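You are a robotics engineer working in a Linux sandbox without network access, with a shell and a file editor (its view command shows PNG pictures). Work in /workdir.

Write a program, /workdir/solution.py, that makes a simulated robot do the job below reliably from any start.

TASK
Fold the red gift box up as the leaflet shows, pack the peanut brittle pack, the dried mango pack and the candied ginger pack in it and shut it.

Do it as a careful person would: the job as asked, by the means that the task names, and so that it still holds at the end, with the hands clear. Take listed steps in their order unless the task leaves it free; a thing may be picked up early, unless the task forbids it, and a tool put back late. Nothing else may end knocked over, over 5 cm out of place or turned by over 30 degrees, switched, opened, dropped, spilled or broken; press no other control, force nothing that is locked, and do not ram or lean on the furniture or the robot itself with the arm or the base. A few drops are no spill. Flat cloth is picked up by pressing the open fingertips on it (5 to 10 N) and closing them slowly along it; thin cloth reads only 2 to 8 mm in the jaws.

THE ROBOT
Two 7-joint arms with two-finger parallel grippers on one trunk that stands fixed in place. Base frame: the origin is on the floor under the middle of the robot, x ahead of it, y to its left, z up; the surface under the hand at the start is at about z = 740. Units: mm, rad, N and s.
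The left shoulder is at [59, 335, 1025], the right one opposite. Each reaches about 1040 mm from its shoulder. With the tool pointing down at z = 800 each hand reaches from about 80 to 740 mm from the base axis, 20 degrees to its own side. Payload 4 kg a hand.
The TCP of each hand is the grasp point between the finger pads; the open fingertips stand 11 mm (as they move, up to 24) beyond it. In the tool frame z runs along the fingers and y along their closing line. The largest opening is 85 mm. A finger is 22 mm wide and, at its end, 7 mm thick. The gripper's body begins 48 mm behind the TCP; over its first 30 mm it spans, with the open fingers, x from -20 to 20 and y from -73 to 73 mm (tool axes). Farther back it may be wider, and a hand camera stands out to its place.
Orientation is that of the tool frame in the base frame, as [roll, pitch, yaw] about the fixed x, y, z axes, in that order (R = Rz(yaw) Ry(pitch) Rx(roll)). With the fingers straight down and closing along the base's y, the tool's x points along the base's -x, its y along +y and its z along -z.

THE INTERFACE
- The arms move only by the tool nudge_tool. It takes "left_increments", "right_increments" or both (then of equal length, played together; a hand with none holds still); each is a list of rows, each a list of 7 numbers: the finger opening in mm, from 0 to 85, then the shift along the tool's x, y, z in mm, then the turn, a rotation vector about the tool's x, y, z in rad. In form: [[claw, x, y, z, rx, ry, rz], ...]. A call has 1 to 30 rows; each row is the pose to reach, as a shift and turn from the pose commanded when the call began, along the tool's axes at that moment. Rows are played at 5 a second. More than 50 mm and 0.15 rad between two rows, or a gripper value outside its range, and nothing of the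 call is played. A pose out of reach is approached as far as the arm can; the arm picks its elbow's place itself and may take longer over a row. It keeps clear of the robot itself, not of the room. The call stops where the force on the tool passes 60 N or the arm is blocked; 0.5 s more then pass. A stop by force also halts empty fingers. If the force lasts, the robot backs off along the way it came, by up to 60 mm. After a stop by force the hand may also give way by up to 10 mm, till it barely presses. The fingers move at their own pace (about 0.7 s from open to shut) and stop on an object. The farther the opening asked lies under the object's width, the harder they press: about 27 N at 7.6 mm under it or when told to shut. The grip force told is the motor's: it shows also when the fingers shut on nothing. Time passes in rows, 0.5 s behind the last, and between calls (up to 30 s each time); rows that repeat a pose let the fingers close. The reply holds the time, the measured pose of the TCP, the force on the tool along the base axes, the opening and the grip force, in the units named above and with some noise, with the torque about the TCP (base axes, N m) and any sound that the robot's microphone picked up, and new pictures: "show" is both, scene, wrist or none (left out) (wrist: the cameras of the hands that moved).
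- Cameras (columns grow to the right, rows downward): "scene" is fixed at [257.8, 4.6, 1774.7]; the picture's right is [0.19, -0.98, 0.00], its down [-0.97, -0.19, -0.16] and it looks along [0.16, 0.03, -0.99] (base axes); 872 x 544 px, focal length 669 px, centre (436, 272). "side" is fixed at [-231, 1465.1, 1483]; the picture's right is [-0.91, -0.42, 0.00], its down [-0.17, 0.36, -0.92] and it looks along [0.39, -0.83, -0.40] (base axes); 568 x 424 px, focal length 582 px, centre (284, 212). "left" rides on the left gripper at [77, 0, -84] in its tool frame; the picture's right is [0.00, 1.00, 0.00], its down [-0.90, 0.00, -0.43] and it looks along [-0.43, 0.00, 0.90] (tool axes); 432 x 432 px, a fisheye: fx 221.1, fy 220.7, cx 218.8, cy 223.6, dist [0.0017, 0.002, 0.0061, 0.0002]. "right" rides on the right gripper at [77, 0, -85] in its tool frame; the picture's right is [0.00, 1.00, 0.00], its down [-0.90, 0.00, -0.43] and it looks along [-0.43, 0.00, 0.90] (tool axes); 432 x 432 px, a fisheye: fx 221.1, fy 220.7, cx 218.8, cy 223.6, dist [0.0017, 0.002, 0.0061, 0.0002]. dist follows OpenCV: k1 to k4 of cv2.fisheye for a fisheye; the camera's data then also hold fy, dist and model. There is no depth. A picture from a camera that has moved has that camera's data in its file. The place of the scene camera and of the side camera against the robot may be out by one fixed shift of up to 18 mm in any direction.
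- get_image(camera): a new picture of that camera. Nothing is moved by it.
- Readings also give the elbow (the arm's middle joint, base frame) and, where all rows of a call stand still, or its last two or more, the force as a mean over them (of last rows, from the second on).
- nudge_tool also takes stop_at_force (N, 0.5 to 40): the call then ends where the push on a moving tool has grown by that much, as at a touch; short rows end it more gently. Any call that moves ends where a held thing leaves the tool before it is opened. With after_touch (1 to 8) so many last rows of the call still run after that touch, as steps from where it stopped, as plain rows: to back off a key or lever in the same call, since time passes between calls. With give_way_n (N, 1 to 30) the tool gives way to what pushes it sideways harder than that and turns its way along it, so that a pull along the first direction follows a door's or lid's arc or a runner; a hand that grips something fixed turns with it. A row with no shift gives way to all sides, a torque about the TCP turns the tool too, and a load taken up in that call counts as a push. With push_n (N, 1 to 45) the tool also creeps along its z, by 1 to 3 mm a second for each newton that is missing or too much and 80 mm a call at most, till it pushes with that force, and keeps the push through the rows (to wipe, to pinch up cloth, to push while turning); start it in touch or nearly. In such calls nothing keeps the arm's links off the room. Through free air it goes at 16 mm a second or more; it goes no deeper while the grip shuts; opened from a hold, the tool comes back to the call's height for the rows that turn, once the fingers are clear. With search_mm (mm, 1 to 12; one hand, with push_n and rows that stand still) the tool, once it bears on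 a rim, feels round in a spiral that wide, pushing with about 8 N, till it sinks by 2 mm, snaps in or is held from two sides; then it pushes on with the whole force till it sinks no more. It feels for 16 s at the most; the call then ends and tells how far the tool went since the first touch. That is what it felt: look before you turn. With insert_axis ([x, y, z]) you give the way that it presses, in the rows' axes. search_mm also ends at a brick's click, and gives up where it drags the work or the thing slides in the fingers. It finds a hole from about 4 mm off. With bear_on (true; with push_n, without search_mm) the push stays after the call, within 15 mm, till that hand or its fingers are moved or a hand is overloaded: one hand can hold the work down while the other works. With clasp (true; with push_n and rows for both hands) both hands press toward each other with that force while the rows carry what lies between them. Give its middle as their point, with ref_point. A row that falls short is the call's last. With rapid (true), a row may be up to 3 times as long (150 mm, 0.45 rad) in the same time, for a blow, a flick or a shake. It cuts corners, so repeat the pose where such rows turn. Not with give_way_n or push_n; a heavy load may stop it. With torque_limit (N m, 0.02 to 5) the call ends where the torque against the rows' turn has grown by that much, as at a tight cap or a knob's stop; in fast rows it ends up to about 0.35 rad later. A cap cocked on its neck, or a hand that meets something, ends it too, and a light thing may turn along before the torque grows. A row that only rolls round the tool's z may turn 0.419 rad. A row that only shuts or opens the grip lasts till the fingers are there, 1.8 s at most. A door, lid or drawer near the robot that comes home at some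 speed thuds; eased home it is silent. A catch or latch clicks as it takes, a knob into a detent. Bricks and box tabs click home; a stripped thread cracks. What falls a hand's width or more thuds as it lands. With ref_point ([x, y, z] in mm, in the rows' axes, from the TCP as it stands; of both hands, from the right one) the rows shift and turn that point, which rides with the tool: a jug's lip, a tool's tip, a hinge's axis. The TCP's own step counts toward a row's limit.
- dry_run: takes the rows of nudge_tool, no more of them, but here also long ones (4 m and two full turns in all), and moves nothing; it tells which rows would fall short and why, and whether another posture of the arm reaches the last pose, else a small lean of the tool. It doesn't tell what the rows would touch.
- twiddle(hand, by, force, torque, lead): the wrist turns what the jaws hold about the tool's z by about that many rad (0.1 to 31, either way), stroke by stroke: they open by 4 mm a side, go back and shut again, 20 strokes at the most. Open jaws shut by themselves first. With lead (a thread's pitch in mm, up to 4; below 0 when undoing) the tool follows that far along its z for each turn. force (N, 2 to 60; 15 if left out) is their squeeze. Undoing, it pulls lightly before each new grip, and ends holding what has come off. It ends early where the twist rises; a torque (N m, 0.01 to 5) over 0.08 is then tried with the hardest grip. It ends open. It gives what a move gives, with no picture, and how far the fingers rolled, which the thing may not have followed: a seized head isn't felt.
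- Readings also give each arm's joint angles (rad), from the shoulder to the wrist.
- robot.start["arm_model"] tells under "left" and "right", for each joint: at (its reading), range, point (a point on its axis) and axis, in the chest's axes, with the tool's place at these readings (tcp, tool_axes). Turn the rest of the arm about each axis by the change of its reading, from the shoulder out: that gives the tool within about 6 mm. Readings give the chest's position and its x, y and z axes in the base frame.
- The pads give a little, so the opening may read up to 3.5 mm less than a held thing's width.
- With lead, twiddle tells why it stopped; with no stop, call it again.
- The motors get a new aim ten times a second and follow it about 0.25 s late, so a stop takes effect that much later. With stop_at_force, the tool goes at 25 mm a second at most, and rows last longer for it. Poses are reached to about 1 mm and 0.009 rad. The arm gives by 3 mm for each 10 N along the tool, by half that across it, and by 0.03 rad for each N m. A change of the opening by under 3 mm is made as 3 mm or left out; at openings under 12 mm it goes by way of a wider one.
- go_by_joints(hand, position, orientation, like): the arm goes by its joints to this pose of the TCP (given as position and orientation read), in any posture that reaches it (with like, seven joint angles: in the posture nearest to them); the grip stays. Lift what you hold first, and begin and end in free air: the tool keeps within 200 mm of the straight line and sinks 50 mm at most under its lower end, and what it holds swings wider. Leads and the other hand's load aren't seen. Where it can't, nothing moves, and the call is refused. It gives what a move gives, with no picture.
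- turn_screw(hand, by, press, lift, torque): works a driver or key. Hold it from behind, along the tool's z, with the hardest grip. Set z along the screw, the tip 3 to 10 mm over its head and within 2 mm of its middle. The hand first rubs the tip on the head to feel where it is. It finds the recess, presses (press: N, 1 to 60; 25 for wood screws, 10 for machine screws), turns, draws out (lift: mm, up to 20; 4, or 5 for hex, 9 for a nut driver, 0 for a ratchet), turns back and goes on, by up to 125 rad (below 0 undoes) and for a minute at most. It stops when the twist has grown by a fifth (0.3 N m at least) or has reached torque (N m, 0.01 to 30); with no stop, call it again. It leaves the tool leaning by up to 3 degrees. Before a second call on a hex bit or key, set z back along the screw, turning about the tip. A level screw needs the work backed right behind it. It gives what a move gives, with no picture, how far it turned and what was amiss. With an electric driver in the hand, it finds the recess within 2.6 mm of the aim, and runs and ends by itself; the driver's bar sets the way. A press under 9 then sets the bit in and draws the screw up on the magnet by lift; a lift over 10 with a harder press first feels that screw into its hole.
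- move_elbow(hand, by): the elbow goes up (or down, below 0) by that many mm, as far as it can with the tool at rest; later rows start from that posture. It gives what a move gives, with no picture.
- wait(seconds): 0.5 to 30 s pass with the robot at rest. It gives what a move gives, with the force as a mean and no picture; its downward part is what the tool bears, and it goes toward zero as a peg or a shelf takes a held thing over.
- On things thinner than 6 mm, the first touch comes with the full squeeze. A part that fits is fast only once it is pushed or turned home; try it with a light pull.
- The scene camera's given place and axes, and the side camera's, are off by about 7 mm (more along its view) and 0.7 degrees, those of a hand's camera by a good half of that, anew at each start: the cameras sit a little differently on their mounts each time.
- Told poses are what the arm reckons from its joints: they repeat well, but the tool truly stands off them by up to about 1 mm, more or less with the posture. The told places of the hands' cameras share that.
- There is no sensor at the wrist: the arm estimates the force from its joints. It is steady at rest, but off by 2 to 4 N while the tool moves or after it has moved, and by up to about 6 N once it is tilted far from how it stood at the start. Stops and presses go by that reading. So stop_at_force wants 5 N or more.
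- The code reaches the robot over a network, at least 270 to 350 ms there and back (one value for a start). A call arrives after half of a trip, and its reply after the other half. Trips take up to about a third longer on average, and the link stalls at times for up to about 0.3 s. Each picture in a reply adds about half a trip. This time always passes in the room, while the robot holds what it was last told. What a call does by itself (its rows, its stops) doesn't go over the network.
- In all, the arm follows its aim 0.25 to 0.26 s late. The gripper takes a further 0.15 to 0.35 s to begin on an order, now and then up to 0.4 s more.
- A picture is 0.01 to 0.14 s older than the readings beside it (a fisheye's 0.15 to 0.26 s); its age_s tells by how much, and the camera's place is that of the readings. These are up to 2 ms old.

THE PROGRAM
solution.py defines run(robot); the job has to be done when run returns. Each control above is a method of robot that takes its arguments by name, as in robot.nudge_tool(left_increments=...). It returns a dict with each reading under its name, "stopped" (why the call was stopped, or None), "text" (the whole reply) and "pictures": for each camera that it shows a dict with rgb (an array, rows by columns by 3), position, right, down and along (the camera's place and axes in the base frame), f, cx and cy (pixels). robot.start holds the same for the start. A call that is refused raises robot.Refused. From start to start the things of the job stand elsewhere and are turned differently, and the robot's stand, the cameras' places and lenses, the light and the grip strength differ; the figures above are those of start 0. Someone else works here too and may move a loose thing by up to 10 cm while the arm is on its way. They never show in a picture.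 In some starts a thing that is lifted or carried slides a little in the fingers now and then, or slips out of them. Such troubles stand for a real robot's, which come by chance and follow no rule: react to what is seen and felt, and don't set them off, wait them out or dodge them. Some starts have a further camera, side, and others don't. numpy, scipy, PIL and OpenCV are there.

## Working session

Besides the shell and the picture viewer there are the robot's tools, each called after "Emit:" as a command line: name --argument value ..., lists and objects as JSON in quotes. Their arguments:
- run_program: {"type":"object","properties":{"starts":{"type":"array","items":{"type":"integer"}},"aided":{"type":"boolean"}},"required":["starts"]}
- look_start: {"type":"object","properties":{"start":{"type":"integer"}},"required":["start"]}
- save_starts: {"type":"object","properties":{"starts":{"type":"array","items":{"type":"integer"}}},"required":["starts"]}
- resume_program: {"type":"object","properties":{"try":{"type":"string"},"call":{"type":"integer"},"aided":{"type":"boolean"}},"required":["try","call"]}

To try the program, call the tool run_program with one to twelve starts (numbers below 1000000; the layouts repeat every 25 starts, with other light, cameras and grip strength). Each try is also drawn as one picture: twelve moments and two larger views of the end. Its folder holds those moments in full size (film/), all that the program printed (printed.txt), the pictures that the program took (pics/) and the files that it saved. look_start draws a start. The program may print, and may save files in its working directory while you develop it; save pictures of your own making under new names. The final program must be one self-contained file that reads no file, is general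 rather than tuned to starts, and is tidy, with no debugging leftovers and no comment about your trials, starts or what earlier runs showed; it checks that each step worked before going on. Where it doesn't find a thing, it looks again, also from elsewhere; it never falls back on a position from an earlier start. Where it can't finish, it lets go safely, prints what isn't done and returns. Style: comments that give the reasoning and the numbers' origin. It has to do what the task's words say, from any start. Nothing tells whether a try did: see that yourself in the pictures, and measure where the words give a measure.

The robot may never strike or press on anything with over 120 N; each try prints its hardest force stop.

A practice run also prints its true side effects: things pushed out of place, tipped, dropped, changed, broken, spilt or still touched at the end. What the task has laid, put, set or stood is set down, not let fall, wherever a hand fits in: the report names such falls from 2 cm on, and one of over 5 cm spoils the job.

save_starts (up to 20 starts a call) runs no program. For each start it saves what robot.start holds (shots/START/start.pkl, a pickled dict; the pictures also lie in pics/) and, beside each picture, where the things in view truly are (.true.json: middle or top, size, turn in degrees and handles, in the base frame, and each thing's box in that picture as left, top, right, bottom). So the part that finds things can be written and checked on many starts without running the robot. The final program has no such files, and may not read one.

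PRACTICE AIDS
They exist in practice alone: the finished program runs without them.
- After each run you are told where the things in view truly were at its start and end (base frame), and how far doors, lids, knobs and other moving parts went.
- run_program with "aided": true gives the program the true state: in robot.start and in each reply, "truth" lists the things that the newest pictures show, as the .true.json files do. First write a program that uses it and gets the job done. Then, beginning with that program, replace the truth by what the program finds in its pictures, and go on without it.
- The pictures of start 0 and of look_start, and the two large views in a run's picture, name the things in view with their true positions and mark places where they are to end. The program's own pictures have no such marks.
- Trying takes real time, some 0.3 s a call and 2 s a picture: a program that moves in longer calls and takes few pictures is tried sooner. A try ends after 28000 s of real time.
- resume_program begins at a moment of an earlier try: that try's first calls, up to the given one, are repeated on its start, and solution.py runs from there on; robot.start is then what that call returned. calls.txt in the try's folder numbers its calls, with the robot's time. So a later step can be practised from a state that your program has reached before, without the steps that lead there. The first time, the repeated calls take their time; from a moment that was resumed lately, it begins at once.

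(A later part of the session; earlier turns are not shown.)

Emit:
run_program --starts '[2,13,4,21,5,9,16,18]' --aided true

```text
start 2: the program ran to its end; ended at 874 s after 428 calls; force stops 2, the hardest at 69 N; side effects: none; picture: runs/037_start2/film.png
truly, at the start (base frame, mm): red gift box middle [337.0, 224.0, 741.0], turned 4.0 degrees; peanut brittle pack middle [291.0, -127.0, 758.0], turned -113.0 degrees; red gift box inside top [337.0, 226.0, 743.0], turned 4.0 degrees; dried mango pack middle [363.0, -157.0, 758.0], turned -113.0 degrees; candied ginger pack middle [435.0, -187.0, 758.0], turned -113.0 degrees; gift box leaflet middle [674.0, 181.0, 873.0], turned -109.0 degrees; red gift box right side middle [453.0, 232.0, 741.0], turned to 0.0 degrees (shut 90.0, open 0.0); sweets board middle [363.0, -157.0, 744.0], turned -113.0 degrees; red gift box right back ear middle [446.0, 329.0, 741.0], turned to 0.0 degrees (shut 90.0, open 0.0); yellow t-shirt middle [691.0, -267.0, 772.0], its own corners (two of the hem, then the upper outer ends) [[589.0, -294.0, 742.0], [678.0, -309.0, 741.0], [764.0, -339.0, 743.0], [653.0, -174.0, 741.0]], the middle of its top edge [787.0, -233.0, 749.0], 23% lying open; red gift box right front ear middle [459.0, 132.0, 741.0], turned to -0.0 degrees (shut 90.0, open 0.0); red gift box back wall middle [331.0, 322.0, 741.0], turned to -0.0 degrees (shut 90.0, open 0.0); red gift box front wall middle [344.0, 126.0, 741.0], turned to -0.0 degrees (shut 90.0, open 0.0); red gift box right lid wing middle [429.0, 425.0, 741.0], turned to 0.0 degrees (shut 90.0, open 0.0); red gift box wall top middle [346.0, 98.0, 741.0], turned to -0.0 degrees (shut 90.0, open 0.0); red gift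 box inner wall middle [347.0, 72.0, 741.0], turned to 0.0 degrees (shut 90.0, open 0.0)
truly, at the end (base frame, mm): red gift box middle [386.0, 176.0, 741.0], turned -30.0 degrees; peanut brittle pack middle [434.0, 134.0, 753.0], turned -120.0 degrees; red gift box inside top [387.0, 177.0, 743.0], turned -30.0 degrees; dried mango pack middle [392.0, 158.0, 753.0], turned -119.0 degrees; candied ginger pack middle [330.0, 193.0, 753.0], turned -120.0 degrees; red gift box lid flap middle [400.0, 200.0, 903.0], turned to 76.0 degrees (shut 90.0, open 0.0); red gift box lid middle [423.0, 241.0, 844.0], turned to 60.0 degrees (shut 90.0, open 0.0); red gift box left lid wing middle [342.0, 267.0, 839.0], turned to 102.3 degrees (shut 90.0, open 0.0); red gift box wall top middle [351.0, 114.0, 790.0], turned to 86.6 degrees (shut 90.0, open 0.0); red gift box left front ear middle [297.0, 145.0, 765.0], turned to 89.6 degrees (shut 90.0, open 0.0); red gift box front wall middle [350.0, 111.0, 766.0], turned to 89.4 degrees (shut 90.0, open 0.0); red gift box inner wall middle [353.0, 117.0, 766.0], turned to 92.5 degrees (shut 90.0, open 0.0); red gift box right lid wing middle [487.0, 185.0, 839.0], turned to 102.1 degrees (shut 90.0, open 0.0); red gift box left side middle [307.0, 221.0, 766.0], turned to 90.8 degrees (shut 90.0, open 0.0); red gift box right front ear middle [405.0, 83.0, 765.0], turned to 89.6 degrees (shut 90.0, open 0.0); red gift box left back ear middle [366.0, 270.0, 765.0], turned to 87.9 degrees (shut 90.0, open 0.0)
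truly, parts that move: red gift box right side turns from 90 (shut) to 0 (open) degrees: 0 at the start, 0 to 160.1 on the way, 91 at the end; red gift box right back ear turns from 90 (shut) to 0 (open) degrees: 0 at the start, -76 to 150.4 on the way, 87.9 at the end; red gift box right front ear turns from 90 (shut) to 0 (open) degrees: -0 at the start, -76.1 to 147.8 on the way, 89.6 at the end; red gift box back wall turns from 90 (shut) to 0 (open) degrees: -0 at the start, -0.6 to 91.7 on the way, 53.5 at the end; red gift box front wall turns from 90 (shut) to 0 (open) degrees: -0 at the start, -0.1 to 90.8 on the way, 89.4 at the end; red gift box right lid wing turns from 90 (shut) to 0 (open) degrees: 0 at the start, 0 to 170.6 on the way, 102.1 at the end; red gift box wall top turns from 90 (shut) to 0 (open) degrees: -0 at the start, -0.9 to 92.3 on the way, 86.6 at the end; red gift box inner wall turns from 90 (shut) to 0 (open) degrees: 0 at the start, 0 to 124.3 on the way, 92.5 at the end

start 13: the program ran to its end; ended at 886 s after 447 calls; force stops 2, the hardest at 63 N; side effects: none; picture: runs/037_start13/film.png
truly, at the start (base frame, mm): red gift box middle [432.0, 92.0, 741.0], turned 8.0 degrees; peanut brittle pack middle [531.0, -330.0, 758.0], turned -162.0 degrees; red gift box inside top [431.0, 94.0, 743.0], turned 8.0 degrees; dried mango pack middle [555.0, -404.0, 758.0], turned -162.0 degrees; candied ginger pack middle [578.0, -479.0, 758.0], turned -162.0 degrees; gift box leaflet middle [759.0, -13.0, 873.0], turned -109.0 degrees; red gift box right front ear middle [560.0, 9.0, 741.0], turned to -0.0 degrees (shut 90.0, open 0.0); sweets board middle [555.0, -404.0, 744.0], turned -162.0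 degrees; red gift box right side middle [546.0, 108.0, 741.0], turned to 0.0 degrees (shut 90.0, open 0.0); red gift box front wall middle [446.0, -5.0, 741.0], turned to -0.0 degrees (shut 90.0, open 0.0); red gift box wall top middle [449.0, -32.0, 741.0], turned to -0.0 degrees (shut 90.0, open 0.0); red gift box inner wall middle [453.0, -59.0, 741.0], turned to 0.0 degrees (shut 90.0, open 0.0); red gift box right back ear middle [532.0, 205.0, 741.0], turned to 0.0 degrees (shut 90.0, open 0.0); red gift box back wall middle [418.0, 189.0, 741.0], turned to -0.0 degrees (shut 90.0, open 0.0); red gift box left front ear middle [331.0, -23.0, 741.0], turned to -0.0 degrees (shut 90.0, open 0.0); red gift box left side middle [317.0, 76.0, 741.0], turned to 0.0 degrees (shut 90.0, open 0.0)
truly, at the end (base frame, mm): red gift box middle [478.0, 43.0, 741.0], turned -32.0 degrees; peanut brittle pack middle [530.0, 13.0, 753.0], turned -124.0 degrees; red gift box inside top [479.0, 45.0, 743.0], turned -32.0 degrees; dried mango pack middle [490.0, 40.0, 753.0], turned -124.0 degrees; candied ginger pack middle [443.0, 69.0, 753.0], turned -128.0 degrees; red gift box lid flap middle [504.0, 85.0, 909.0], turned to 72.8 degrees (shut 90.0, open 0.0); red gift box left lid wing middle [444.0, 147.0, 840.0], turned to 101.8 degrees (shut 90.0, open 0.0); red gift box lid middle [525.0, 118.0, 842.0], turned to 60.5 degrees (shut 90.0, open 0.0); red gift box wall top middle [440.0, -17.0, 790.0], turned to 85.6 degrees (shut 90.0, open 0.0); red gift box front wall middle [439.0, -20.0, 766.0], turned to 89.4 degrees (shut 90.0, open 0.0); red gift box inner wall middle [442.0, -14.0, 766.0], turned to 93.5 degrees (shut 90.0, open 0.0); red gift box left front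 ear middle [388.0, 16.0, 765.0], turned to 89.6 degrees (shut 90.0, open 0.0); red gift box left back ear middle [462.0, 138.0, 765.0], turned to 87.3 degrees (shut 90.0, open 0.0); red gift box right front ear middle [493.0, -50.0, 765.0], turned to 89.6 degrees (shut 90.0, open 0.0); red gift box right lid wing middle [586.0, 59.0, 840.0], turned to 102.3 degrees (shut 90.0, open 0.0); red gift box back wall middle [526.0, 120.0, 759.0], turned to 46.0 degrees (shut 90.0, open 0.0)
truly, parts that move: red gift box right front ear turns from 90 (shut) to 0 (open) degrees: -0 at the start, -74.2 to 147 on the way, 89.6 at the end; red gift box right side turns from 90 (shut) to 0 (open) degrees: 0 at the start, 0 to 159.5 on the way, 90.8 at the end; red gift box front wall turns from 90 (shut) to 0 (open) degrees: -0 at the start, -0.1 to 90.7 on the way, 89.4 at the end; red gift box wall top turns from 90 (shut) to 0 (open) degrees: -0 at the start, -1 to 94 on the way, 85.6 at the end; red gift box inner wall turns from 90 (shut) to 0 (open) degrees: 0 at the start, 0 to 125.5 on the way, 93.5 at the end; red gift box right back ear turns from 90 (shut) to 0 (open) degrees: 0 at the start, -74.1 to 147 on the way, 87.2 at the end; red gift box back wall turns from 90 (shut) to 0 (open) degrees: -0 at the start, -0.8 to 91.6 on the way, 46 at the end; red gift box left front ear turns from 90 (shut) to 0 (open) degrees: -0 at the start, -75.7 to 148.9 on the way, 89.6 at the end

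start 4: the program ran to its end; ended at 546 s after 313 calls; force stops 1, the hardest at 60 N; side effects: none; picture: runs/037_start4/film.png
truly, at the start (base frame, mm): red gift box middle [354.0, 330.0, 741.0], turned 1.0 degrees; peanut brittle pack middle [269.0, -214.0, 758.0], turned -50.0 degrees; red gift box inside top [354.0, 332.0, 743.0], turned 1.0 degrees; dried mango pack middle [329.0, -164.0, 758.0], turned -50.0 degrees; candied ginger pack middle [388.0, -113.0, 758.0], turned -50.0 degrees; red gift box right back ear middle [468.0, 430.0, 741.0], turned to 0.0 degrees (shut 90.0, open 0.0); red gift box right side middle [470.0, 332.0, 741.0], turned to 0.0 degrees (shut 90.0, open 0.0); red gift box right lid wing middle [456.0, 526.0, 741.0], turned to 0.0 degrees (shut 90.0, open 0.0); red gift box back wall middle [352.0, 428.0, 741.0], turned to -0.0 degrees (shut 90.0, open 0.0); red gift box right front ear middle [471.0, 232.0, 741.0], turned to -0.0 degrees (shut 90.0, open 0.0); red gift box lid middle [351.0, 521.0, 741.0], turned to -0.0 degrees (shut 90.0, open 0.0); red gift box front wall middle [355.0, 232.0, 741.0], turned to -0.0 degrees (shut 90.0, open 0.0); red gift box wall top middle [356.0, 204.0, 741.0], turned to -0.0 degrees (shut 90.0, open 0.0); sweets board middle [329.0, -164.0, 744.0], turned -50.0 degrees; red gift box inner wall middle [356.0, 177.0, 741.0], turned to 0.0 degrees (shut 90.0, open 0.0); gift box leaflet middle [661.0, 122.0, 873.0], turned -107.0 degrees
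truly, at the end (base frame, mm): red gift box middle [388.0, 250.0, 742.0], turned -13.0 degrees; peanut brittle pack middle [269.0, -214.0, 758.0], turned -50.0 degrees; red gift box inside top [389.0, 251.0, 743.0], turned -13.0 degrees; dried mango pack middle [329.0, -164.0, 758.0], turned -50.0 degrees; candied ginger pack middle [388.0, -113.0, 758.0], turned -50.0 degrees; red gift box wall top middle [373.0, 180.0, 790.0], turned to 90.5 degrees (shut 90.0, open 0.0); red gift box left front ear middle [312.0, 194.0, 766.0], turned to 89.6 degrees (shut 90.0, open 0.0); red gift box front wall middle [372.0, 177.0, 766.0], turned to 89.4 degrees (shut 90.0, open 0.0); red gift box inner wall middle [374.0, 184.0, 766.0], turned to 88.7 degrees (shut 90.0, open 0.0); red gift box left back ear middle [341.0, 337.0, 766.0], turned to 81.0 degrees (shut 90.0, open 0.0); red gift box left lid wing middle [328.0, 462.0, 742.0], turned to 0.3 degrees (shut 90.0, open 0.0); red gift box lid middle [430.0, 436.0, 741.0], turned to 0.0 degrees (shut 90.0, open 0.0); red gift box back wall middle [410.0, 346.0, 742.0], turned to -0.0 degrees (shut 90.0, open 0.0); red gift box right front ear middle [434.0, 167.0, 766.0], turned to 89.6 degrees (shut 90.0, open 0.0); red gift box left side middle [299.0, 270.0, 766.0], turned to 89.4 degrees (shut 90.0, open 0.0); red gift box right lid wing middle [514.0, 420.0, 760.0], turned to 95.0 degrees (shut 90.0, open 0.0)
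truly, parts that move: red gift box right back ear turns from 90 (shut) to 0 (open) degrees: 0 at the start, -76.4 to 144.9 on the way, 81.6 at the end; red gift box right side turns from 90 (shut) to 0 (open) degrees: 0 at the start, 0 to 160.2 on the way, 89.4 at the end; red gift box right lid wing turns from 90 (shut) to 0 (open) degrees: 0 at the start, 0 to 166.9 on the way, 95 at the end; red gift box back wall turns from 90 (shut) to 0 (open) degrees: -0 at the start, -0.6 to 0.5 on the way, -0 at the end; red gift box right front ear turns from 90 (shut) to 0 (open) degrees: -0 at the start, -76.5 to 148 on the way, 89.6 at the end; red gift box lid turns from 90 (shut) to 0 (open) degrees: -0 at the start, -0 to 0.1 on the way, 0 at the end; red gift box front wall turns from 90 (shut) to 0 (open) degrees: -0 at the start, -0.1 to 90.6 on the way, 89.4 at the end; red gift box wall top turns from 90 (shut) to 0 (open) degrees: -0 at the start, -0.9 to 91.8 on the way, 90.5 at the end

start 21: the program ran to its end; ended at 775 s after 382 calls; force stops 0; side effects: none; picture: runs/037_start21/film.png
truly, at the start (base frame, mm): red gift box middle [612.0, 246.0, 741.0], turned 178.0 degrees; peanut brittle pack middle [570.0, -182.0, 758.0], turned -175.0 degrees; red gift box inside top [612.0, 245.0, 743.0], turned 178.0 degrees; dried mango pack middle [576.0, -259.0, 758.0], turned -175.0 degrees; candied ginger pack middle [582.0, -337.0, 758.0], turned -175.0 degrees; red gift box right back ear middle [494.0, 152.0, 741.0], turned to 0.0 degrees (shut 90.0, open 0.0); red gift box right lid wing middle [501.0, 55.0, 741.0], turned to 0.0 degrees (shut 90.0, open 0.0); red gift box back wall middle [609.0, 148.0, 741.0], turned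 to -0.0 degrees (shut 90.0, open 0.0); sweets board middle [576.0, -259.0, 744.0], turned -175.0 degrees; red gift box lid middle [606.0, 55.0, 741.0], turned to -0.0 degrees (shut 90.0, open 0.0); red gift box right side middle [497.0, 250.0, 741.0], turned to 0.0 degrees (shut 90.0, open 0.0); red gift box lid flap middle [604.0, -33.0, 741.0], turned to 0.0 degrees (shut 90.0, open 0.0); red gift box left back ear middle [725.0, 145.0, 741.0], turned to 0.0 degrees (shut 90.0, open 0.0); red gift box left lid wing middle [712.0, 49.0, 741.0], turned to 0.0 degrees (shut 90.0, open 0.0); red gift box right front ear middle [500.0, 350.0, 741.0], turned to -0.0 degrees (shut 90.0, open 0.0); red gift box front wall middle [615.0, 345.0, 741.0], turned to -0.0 degrees (shut 90.0, open 0.0)
truly, at the end (base frame, mm): red gift box middle [540.0, 387.0, 742.0], turned -158.0 degrees; peanut brittle pack middle [570.0, -182.0, 758.0], turned -175.0 degrees; red gift box inside top [541.0, 386.0, 743.0], turned -158.0 degrees; dried mango pack middle [576.0, -259.0, 758.0], turned -175.0 degrees; candied ginger pack middle [591.0, 298.0, 753.0], turned -66.0 degrees; red gift box right lid wing middle [532.0, 175.0, 760.0], turned to 93.7 degrees (shut 90.0, open 0.0); red gift box lid middle [610.0, 210.0, 741.0], turned to 0.0 degrees (shut 90.0, open 0.0); red gift box right back ear middle [507.0, 294.0, 766.0], turned to 82.7 degrees (shut 90.0, open 0.0); red gift box back wall middle [576.0, 296.0, 742.0], turned to -0.0 degrees (shut 90.0, open 0.0); red gift box lid flap middle [638.0, 141.0, 760.0], turned to 74.4 degrees (shut 90.0, open 0.0); red gift box left lid wing middle [691.0, 238.0, 760.0], turned to 93.9 degrees (shut 90.0, open 0.0); red gift box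 left back ear middle [627.0, 342.0, 765.0], turned to 82.1 degrees (shut 90.0, open 0.0); red gift box right side middle [454.0, 353.0, 766.0], turned to 89.0 degrees (shut 90.0, open 0.0); red gift box left side middle [624.0, 421.0, 766.0], turned to 91.6 degrees (shut 90.0, open 0.0); red gift box wall top middle [514.0, 453.0, 790.0], turned to 86.8 degrees (shut 90.0, open 0.0); red gift box inner wall middle [515.0, 450.0, 766.0], turned to 92.3 degrees (shut 90.0, open 0.0)
truly, parts that move: red gift box right back ear turns from 90 (shut) to 0 (open) degrees: 0 at the start, -74.8 to 149.6 on the way, 82.7 at the end; red gift box right lid wing turns from 90 (shut) to 0 (open) degrees: 0 at the start, 0 to 164.3 on the way, 93.7 at the end; red gift box back wall turns from 90 (shut) to 0 (open) degrees: -0 at the start, -1.4 to 0.6 on the way, -0 at the end; red gift box lid turns from 90 (shut) to 0 (open) degrees: -0 at the start, -0.5 to 0.3 on the way, 0 at the end; red gift box right side turns from 90 (shut) to 0 (open) degrees: 0 at the start, 0 to 159.7 on the way, 89 at the end; red gift box lid flap turns from 90 (shut) to 0 (open) degrees: 0 at the start, 0 to 128.1 on the way, 74.4 at the end; red gift box left back ear turns from 90 (shut) to 0 (open) degrees: 0 at the start, -71.5 to 148 on the way, 82.1 at the end; red gift box left lid wing turns from 90 (shut) to 0 (open) degrees: 0 at the start, 0 to 165 on the way, 93.9 at the end

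start 5: the program ran to its end; ended at 621 s after 320 calls; force stops 0; side effects: none; picture: runs/037_start5/film.png
truly, at the start (base frame, mm): red gift box middle [461.0, 304.0, 741.0], turned 179.0 degrees; peanut brittle pack middle [481.0, -107.0, 758.0], turned -159.0 degrees; red gift box inside top [461.0, 303.0, 743.0], turned 179.0 degrees; dried mango pack middle [508.0, -180.0, 758.0], turned -159.0 degrees; candied ginger pack middle [536.0, -253.0, 758.0], turned -159.0 degrees; red gift box back wall middle [459.0, 206.0, 741.0], turned to -0.0 degrees (shut 90.0, open 0.0); red gift box left back ear middle [575.0, 205.0, 741.0], turned to 0.0 degrees (shut 90.0, open 0.0); red gift box lid middle [458.0, 113.0, 741.0], turned to -0.0 degrees (shut 90.0, open 0.0); red gift box left side middle [576.0, 303.0, 741.0], turned to 0.0 degrees (shut 90.0, open 0.0); red gift box left lid wing middle [563.0, 109.0, 741.0], turned to 0.0 degrees (shut 90.0, open 0.0); gift box leaflet middle [749.0, 218.0, 873.0], turned -79.0 degrees; red gift box right back ear middle [344.0, 208.0, 741.0], turned to 0.0 degrees (shut 90.0, open 0.0); sweets board middle [508.0, -180.0, 744.0], turned -159.0 degrees; red gift box right side middle [345.0, 306.0, 741.0], turned to 0.0 degrees (shut 90.0, open 0.0); red gift box right lid wing middle [352.0, 112.0, 741.0], turned to 0.0 degrees (shut 90.0, open 0.0); red gift box front wall middle [462.0, 403.0, 741.0], turned to -0.0 degrees (shut 90.0, open 0.0)
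truly, at the end (base frame, mm): red gift box middle [436.0, 286.0, 742.0], turned 177.0 degrees; peanut brittle pack middle [481.0, -107.0, 758.0], turned -159.0 degrees; red gift box inside top [436.0, 284.0, 743.0], turned 177.0 degrees; dried mango pack middle [508.0, -180.0, 758.0], turned -159.0 degrees; candied ginger pack middle [536.0, -253.0, 758.0], turned -159.0 degrees; red gift box wall top middle [440.0, 357.0, 790.0], turned to 89.1 degrees (shut 90.0, open 0.0); red gift box right front ear middle [378.0, 360.0, 766.0], turned to 89.6 degrees (shut 90.0, open 0.0); red gift box front wall middle [440.0, 360.0, 766.0], turned to 89.4 degrees (shut 90.0, open 0.0); red gift box inner wall middle [440.0, 353.0, 766.0], turned to 90.0 degrees (shut 90.0, open 0.0); red gift box right back ear middle [367.0, 216.0, 766.0], turned to 82.6 degrees (shut 90.0, open 0.0); red gift box right lid wing middle [321.0, 98.0, 742.0], turned to 0.2 degrees (shut 90.0, open 0.0); red gift box lid middle [426.0, 95.0, 741.0], turned to 0.1 degrees (shut 90.0, open 0.0); red gift box left front ear middle [503.0, 354.0, 766.0], turned to 89.6 degrees (shut 90.0, open 0.0); red gift box back wall middle [431.0, 188.0, 742.0], turned to -0.1 degrees (shut 90.0, open 0.0); red gift box right side middle [345.0, 291.0, 766.0], turned to 89.3 degrees (shut 90.0, open 0.0); red gift box lid flap middle [421.0, 7.0, 742.0], turned to 0.3 degrees (shut 90.0, open 0.0)
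truly, parts that move: red gift box back wall turns from 90 (shut) to 0 (open) degrees: -0 at the start, -1.8 to 1.3 on the way, -0.1 at the end; red gift box left back ear turns from 90 (shut) to 0 (open) degrees: 0 at the start, -74.7 to 147.6 on the way, 83 at the end; red gift box lid turns from 90 (shut) to 0 (open) degrees: -0 at the start, -0.6 to 0.1 on the way, 0.1 at the end; red gift box left side turns from 90 (shut) to 0 (open) degrees: 0 at the start, 0 to 159.7 on the way, 89.3 at the end; red gift box left lid wing turns from 90 (shut) to 0 (open) degrees: 0 at the start, 0 to 170.2 on the way, 82.5 at the end; red gift box right back ear turns from 90 (shut) to 0 (open) degrees: 0 at the start, -74.6 to 148.4 on the way, 82.6 at the end; red gift box right side turns from 90 (shut) to 0 (open) degrees: 0 at the start, 0 to 159.6 on the way, 89.3 at the end; red gift box right lid wing turns from 90 (shut) to 0 (open) degrees: 0 at the start, 0 to 0.2 on the way, 0.2 at the end

start 9: the program ran to its end; ended at 819 s after 443 calls; force stops 5, the hardest at 60 N; side effects: none; picture: runs/037_start9/film.png
truly, at the start (base frame, mm): red gift box middle [393.0, 239.0, 741.0], turned 163.0 degrees; peanut brittle pack middle [439.0, -139.0, 758.0], turned -176.0 degrees; red gift box inside top [392.0, 238.0, 743.0], turned 163.0 degrees; dried mango pack middle [444.0, -217.0, 758.0], turned -176.0 degrees; candied ginger pack middle [449.0, -294.0, 758.0], turned -176.0 degrees; red gift box left back ear middle [474.0, 112.0, 741.0], turned to 0.0 degrees (shut 90.0, open 0.0); red gift box back wall middle [363.0, 145.0, 741.0], turned to -0.0 degrees (shut 90.0, open 0.0); sweets board middle [444.0, -217.0, 744.0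], turned -176.0 degrees; red gift box left side middle [503.0, 205.0, 741.0], turned to 0.0 degrees (shut 90.0, open 0.0); gift box leaflet middle [660.0, 81.0, 873.0], turned -99.0 degrees; red gift box left lid wing middle [436.0, 23.0, 741.0], turned to 0.0 degrees (shut 90.0, open 0.0); red gift box lid middle [336.0, 57.0, 741.0], turned to -0.0 degrees (shut 90.0, open 0.0); red gift box front wall middle [422.0, 333.0, 741.0], turned to -0.0 degrees (shut 90.0, open 0.0); red gift box left front ear middle [532.0, 301.0, 741.0], turned to -0.0 degrees (shut 90.0, open 0.0); red gift box right back ear middle [253.0, 180.0, 741.0], turned to 0.0 degrees (shut 90.0, open 0.0); red gift box right side middle [282.0, 273.0, 741.0], turned to 0.0 degrees (shut 90.0, open 0.0)
truly, at the end (base frame, mm): red gift box middle [331.0, 405.0, 741.0], turned -158.0 degrees; peanut brittle pack middle [342.0, 397.0, 753.0], turned 113.0 degrees; red gift box inside top [332.0, 403.0, 743.0], turned -158.0 degrees; dried mango pack middle [378.0, 422.0, 753.0], turned 113.0 degrees; candied ginger pack middle [279.0, 381.0, 753.0], turned -66.0 degrees; red gift box right lid wing middle [324.0, 195.0, 774.0], turned to 95.6 degrees (shut 90.0, open 0.0); red gift box wall top middle [304.0, 470.0, 790.0], turned to 87.7 degrees (shut 90.0, open 0.0); red gift box right front ear middle [246.0, 447.0, 766.0], turned to 89.6 degrees (shut 90.0, open 0.0); red gift box front wall middle [303.0, 474.0, 766.0], turned to 89.4 degrees (shut 90.0, open 0.0); red gift box lid middle [403.0, 228.0, 756.0], turned to -0.7 degrees (shut 90.0, open 0.0); red gift box inner wall middle [306.0, 467.0, 766.0], turned to 91.4 degrees (shut 90.0, open 0.0); red gift box right back ear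 middle [299.0, 312.0, 766.0], turned to 83.5 degrees (shut 90.0, open 0.0); red gift box lid flap middle [434.0, 151.0, 776.0], turned to 32.8 degrees (shut 90.0, open 0.0); red gift box back wall middle [368.0, 314.0, 745.0], turned to 7.5 degrees (shut 90.0, open 0.0); red gift box left lid wing middle [482.0, 260.0, 774.0], turned to 94.6 degrees (shut 90.0, open 0.0); red gift box left front ear middle [363.0, 494.0, 766.0], turned to 89.6 degrees (shut 90.0, open 0.0)
truly, parts that move: red gift box left back ear turns from 90 (shut) to 0 (open) degrees: 0 at the start, -76.1 to 146 on the way, 80.9 at the end; red gift box back wall turns from 90 (shut) to 0 (open) degrees: -0 at the start, -1.7 to 78.6 on the way, 7.5 at the end; red gift box left side turns from 90 (shut) to 0 (open) degrees: 0 at the start, 0 to 160.1 on the way, 89 at the end; red gift box left lid wing turns from 90 (shut) to 0 (open) degrees: 0 at the start, 0 to 166 on the way, 94.6 at the end; red gift box lid turns from 90 (shut) to 0 (open) degrees: -0 at the start, -0.7 to 0.2 on the way, -0.7 at the end; red gift box front wall turns from 90 (shut) to 0 (open) degrees: -0 at the start, -0.1 to 90.6 on the way, 89.4 at the end; red gift box left front ear turns from 90 (shut) to 0 (open) degrees: -0 at the start, -76.2 to 147.1 on the way, 89.6 at the end; red gift box right back ear turns from 90 (shut) to 0 (open) degrees: 0 at the start, -75.1 to 150.6 on the way, 83.5 at the end

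start 16: the program ran to its end; ended at 769 s after 378 calls; force stops 0; side effects: none; picture: runs/037_start16/film.png
truly, at the start (base frame, mm): red gift box middle [502.0, 254.0, 741.0], turned -7.0 degrees; peanut brittle pack middle [403.0, -176.0, 758.0], turned -109.0 degrees; red gift box inside top [503.0, 256.0, 743.0], turned -7.0 degrees; dried mango pack middle [477.0, -202.0, 758.0], turned -109.0 degrees; candied ginger pack middle [550.0, -228.0, 758.0], turned -109.0 degrees; red gift box right side middle [617.0, 240.0, 741.0], turned to 0.0 degrees (shut 90.0, open 0.0); sweets board middle [477.0, -202.0, 744.0], turned -109.0 degrees; red gift box back wall middle [515.0, 352.0, 741.0], turned to -0.0 degrees (shut 90.0, open 0.0); red gift box right back ear middle [629.0, 337.0, 741.0], turned to 0.0 degrees (shut 90.0, open 0.0); red gift box front wall middle [490.0, 157.0, 741.0], turned to -0.0 degrees (shut 90.0, open 0.0); red gift box right front ear middle [604.0, 141.0, 741.0], turned to -0.0 degrees (shut 90.0, open 0.0); red gift box wall top middle [487.0, 130.0, 741.0], turned to -0.0 degrees (shut 90.0, open 0.0); red gift box lid middle [526.0, 444.0, 741.0], turned to -0.0 degrees (shut 90.0, open 0.0); red gift box right lid wing middle [631.0, 434.0, 741.0], turned to 0.0 degrees (shut 90.0, open 0.0); red gift box left side middle [388.0, 269.0, 741.0], turned to 0.0 degrees (shut 90.0, open 0.0); red gift box left back ear middle [400.0, 366.0, 741.0], turned to 0.0 degrees (shut 90.0, open 0.0)
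truly, at the end (base frame, mm): red gift box middle [519.0, 144.0, 741.0], turned 0.0 degrees; peanut brittle pack middle [574.0, 148.0, 753.0], turned -89.0 degrees; red gift box inside top [519.0, 146.0, 743.0], turned 0.0 degrees; dried mango pack middle [531.0, 132.0, 753.0], turned -89.0 degrees; candied ginger pack middle [463.0, 151.0, 753.0], turned -90.0 degrees; red gift box left front ear middle [457.0, 73.0, 766.0], turned to 89.6 degrees (shut 90.0, open 0.0); red gift box wall top middle [519.0, 73.0, 790.0], turned to 88.9 degrees (shut 90.0, open 0.0); red gift box front wall middle [519.0, 70.0, 766.0], turned to 89.4 degrees (shut 90.0, open 0.0); red gift box lid flap middle [519.0, 83.0, 795.0], turned to 92.1 degrees (shut 90.0, open 0.0); red gift box inner wall middle [519.0, 77.0, 766.0], turned to 90.2 degrees (shut 90.0, open 0.0); red gift box left back ear middle [454.0, 215.0, 766.0], turned to 89.3 degrees (shut 90.0, open 0.0); red gift box back wall middle [518.0, 220.0, 766.0], turned to 86.4 degrees (shut 90.0, open 0.0); sweets board middle [477.0, -202.0, 744.0], turned -109.0 degrees; red gift box right front ear middle [582.0, 73.0, 766.0], turned to 89.6 degrees (shut 90.0, open 0.0); red gift box left lid wing middle [433.0, 146.0, 785.0], turned to 93.0 degrees (shut 90.0, open 0.0); red gift box right back ear middle [583.0, 215.0, 766.0], turned to 89.3 degrees (shut 90.0, open 0.0)
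truly, parts that move: red gift box right side turns from 90 (shut) to 0 (open) degrees: 0 at the start, 0 to 159.5 on the way, 89.2 at the end; red gift box back wall turns from 90 (shut) to 0 (open) degrees: -0 at the start, -0.8 to 91 on the way, 86.4 at the end; red gift box right back ear turns from 90 (shut) to 0 (open) degrees: 0 at the start, -74.3 to 145.5 on the way, 89.3 at the end; red gift box front wall turns from 90 (shut) to 0 (open) degrees: -0 at the start, -0.1 to 90.6 on the way, 89.4 at the end; red gift box right front ear turns from 90 (shut) to 0 (open) degrees: -0 at the start, -74.3 to 147.7 on the way, 89.6 at the end; red gift box wall top turns from 90 (shut) to 0 (open) degrees: -0 at the start, -0 to 92 on the way, 88.9 at the end; red gift box lid turns from 90 (shut) to 0 (open) degrees: -0 at the start, -0.1 to 83.9 on the way, 83 at the end; red gift box right lid wing turns from 90 (shut) to 0 (open) degrees: 0 at the start, 0 to 168.2 on the way, 96.2 at the end

start 18: the program ran to its end; ended at 914 s after 466 calls; force stops 2, the hardest at 66 N; side effects: none; picture: runs/037_start18/film.png
truly, at the start (base frame, mm): red gift box middle [389.0, 187.0, 741.0], turned -179.0 degrees; peanut brittle pack middle [263.0, -282.0, 758.0], turned -107.0 degrees; red gift box inside top [389.0, 186.0, 743.0], turned -179.0 degrees; dried mango pack middle [337.0, -305.0, 758.0], turned -107.0 degrees; candied ginger pack middle [412.0, -327.0, 758.0], turned -107.0 degrees; yellow t-shirt middle [691.0, -417.0, 772.0], its own corners (two of the hem, then the upper outer ends) [[589.0, -444.0, 742.0], [678.0, -458.0, 741.0], [764.0, -489.0, 743.0], [653.0, -323.0, 741.0]], the middle of its top edge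 [787.0, -383.0, 749.0], 23% lying open; sweets board middle [337.0, -305.0, 744.0], turned -107.0 degrees; gift box leaflet middle [668.0, 91.0, 873.0], turned -85.0 degrees; red gift box back wall middle [390.0, 89.0, 741.0], turned to -0.0 degrees (shut 90.0, open 0.0); red gift box left side middle [505.0, 188.0, 741.0], turned to 0.0 degrees (shut 90.0, open 0.0); red gift box left back ear middle [505.0, 91.0, 741.0], turned to 0.0 degrees (shut 90.0, open 0.0); red gift box lid middle [391.0, -4.0, 741.0], turned to -0.0 degrees (shut 90.0, open 0.0); red gift box front wall middle [388.0, 286.0, 741.0], turned to -0.0 degrees (shut 90.0, open 0.0); red gift box left lid wing middle [496.0, -6.0, 741.0], turned to 0.0 degrees (shut 90.0, open 0.0); red gift box left front ear middle [504.0, 288.0, 741.0], turned to -0.0 degrees (shut 90.0, open 0.0); red gift box right side middle [273.0, 186.0, 741.0], turned to 0.0 degrees (shut 90.0, open 0.0)
truly, at the end (base frame, mm): red gift box middle [422.0, 247.0, 741.0], turned 176.0 degrees; peanut brittle pack middle [475.0, 255.0, 753.0], turned -95.0 degrees; red gift box inside top [422.0, 245.0, 743.0], turned 176.0 degrees; dried mango pack middle [430.0, 248.0, 753.0], turned -95.0 degrees; candied ginger pack middle [365.0, 263.0, 753.0], turned -94.0 degrees; red gift box lid flap middle [426.0, 302.0, 838.0], turned to 79.3 degrees (shut 90.0, open 0.0); red gift box wall top middle [427.0, 318.0, 790.0], turned to 85.4 degrees (shut 90.0, open 0.0); red gift box right lid wing middle [339.0, 246.0, 807.0], turned to 103.9 degrees (shut 90.0, open 0.0); red gift box lid middle [421.0, 229.0, 821.0], turned to 68.4 degrees (shut 90.0, open 0.0); red gift box right front ear middle [365.0, 322.0, 765.0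], turned to 89.6 degrees (shut 90.0, open 0.0); red gift box front wall middle [427.0, 321.0, 766.0], turned to 89.4 degrees (shut 90.0, open 0.0); red gift box inner wall middle [427.0, 314.0, 766.0], turned to 93.7 degrees (shut 90.0, open 0.0); red gift box right back ear middle [353.0, 181.0, 765.0], turned to 89.3 degrees (shut 90.0, open 0.0); red gift box right side middle [331.0, 253.0, 766.0], turned to 90.8 degrees (shut 90.0, open 0.0); red gift box left lid wing middle [505.0, 234.0, 807.0], turned to 102.1 degrees (shut 90.0, open 0.0); red gift box back wall middle [417.0, 171.0, 766.0], turned to 83.9 degrees (shut 90.0, open 0.0)
truly, parts that move: red gift box back wall turns from 90 (shut) to 0 (open) degrees: -0 at the start, -1.6 to 91.6 on the way, 83.9 at the end; red gift box left side turns from 90 (shut) to 0 (open) degrees: 0 at the start, 0 to 160 on the way, 91 at the end; red gift box left back ear turns from 90 (shut) to 0 (open) degrees: 0 at the start, -75.9 to 147.1 on the way, 89.3 at the end; red gift box lid turns from 90 (shut) to 0 (open) degrees: -0 at the start, -2.4 to 109.9 on the way, 68.4 at the end; red gift box front wall turns from 90 (shut) to 0 (open) degrees: -0 at the start, -0.1 to 90.6 on the way, 89.4 at the end; red gift box left lid wing turns from 90 (shut) to 0 (open) degrees: 0 at the start, 0 to 170.4 on the way, 102.1 at the end; red gift box left front ear turns from 90 (shut) to 0 (open) degrees: -0 at the start, -76 to 147.5 on the way, 89.6 at the end; red gift box right side turns from 90 (shut) to 0 (open) degrees: 0 at the start, 0 to 160 on the way, 90.8 at the end
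```

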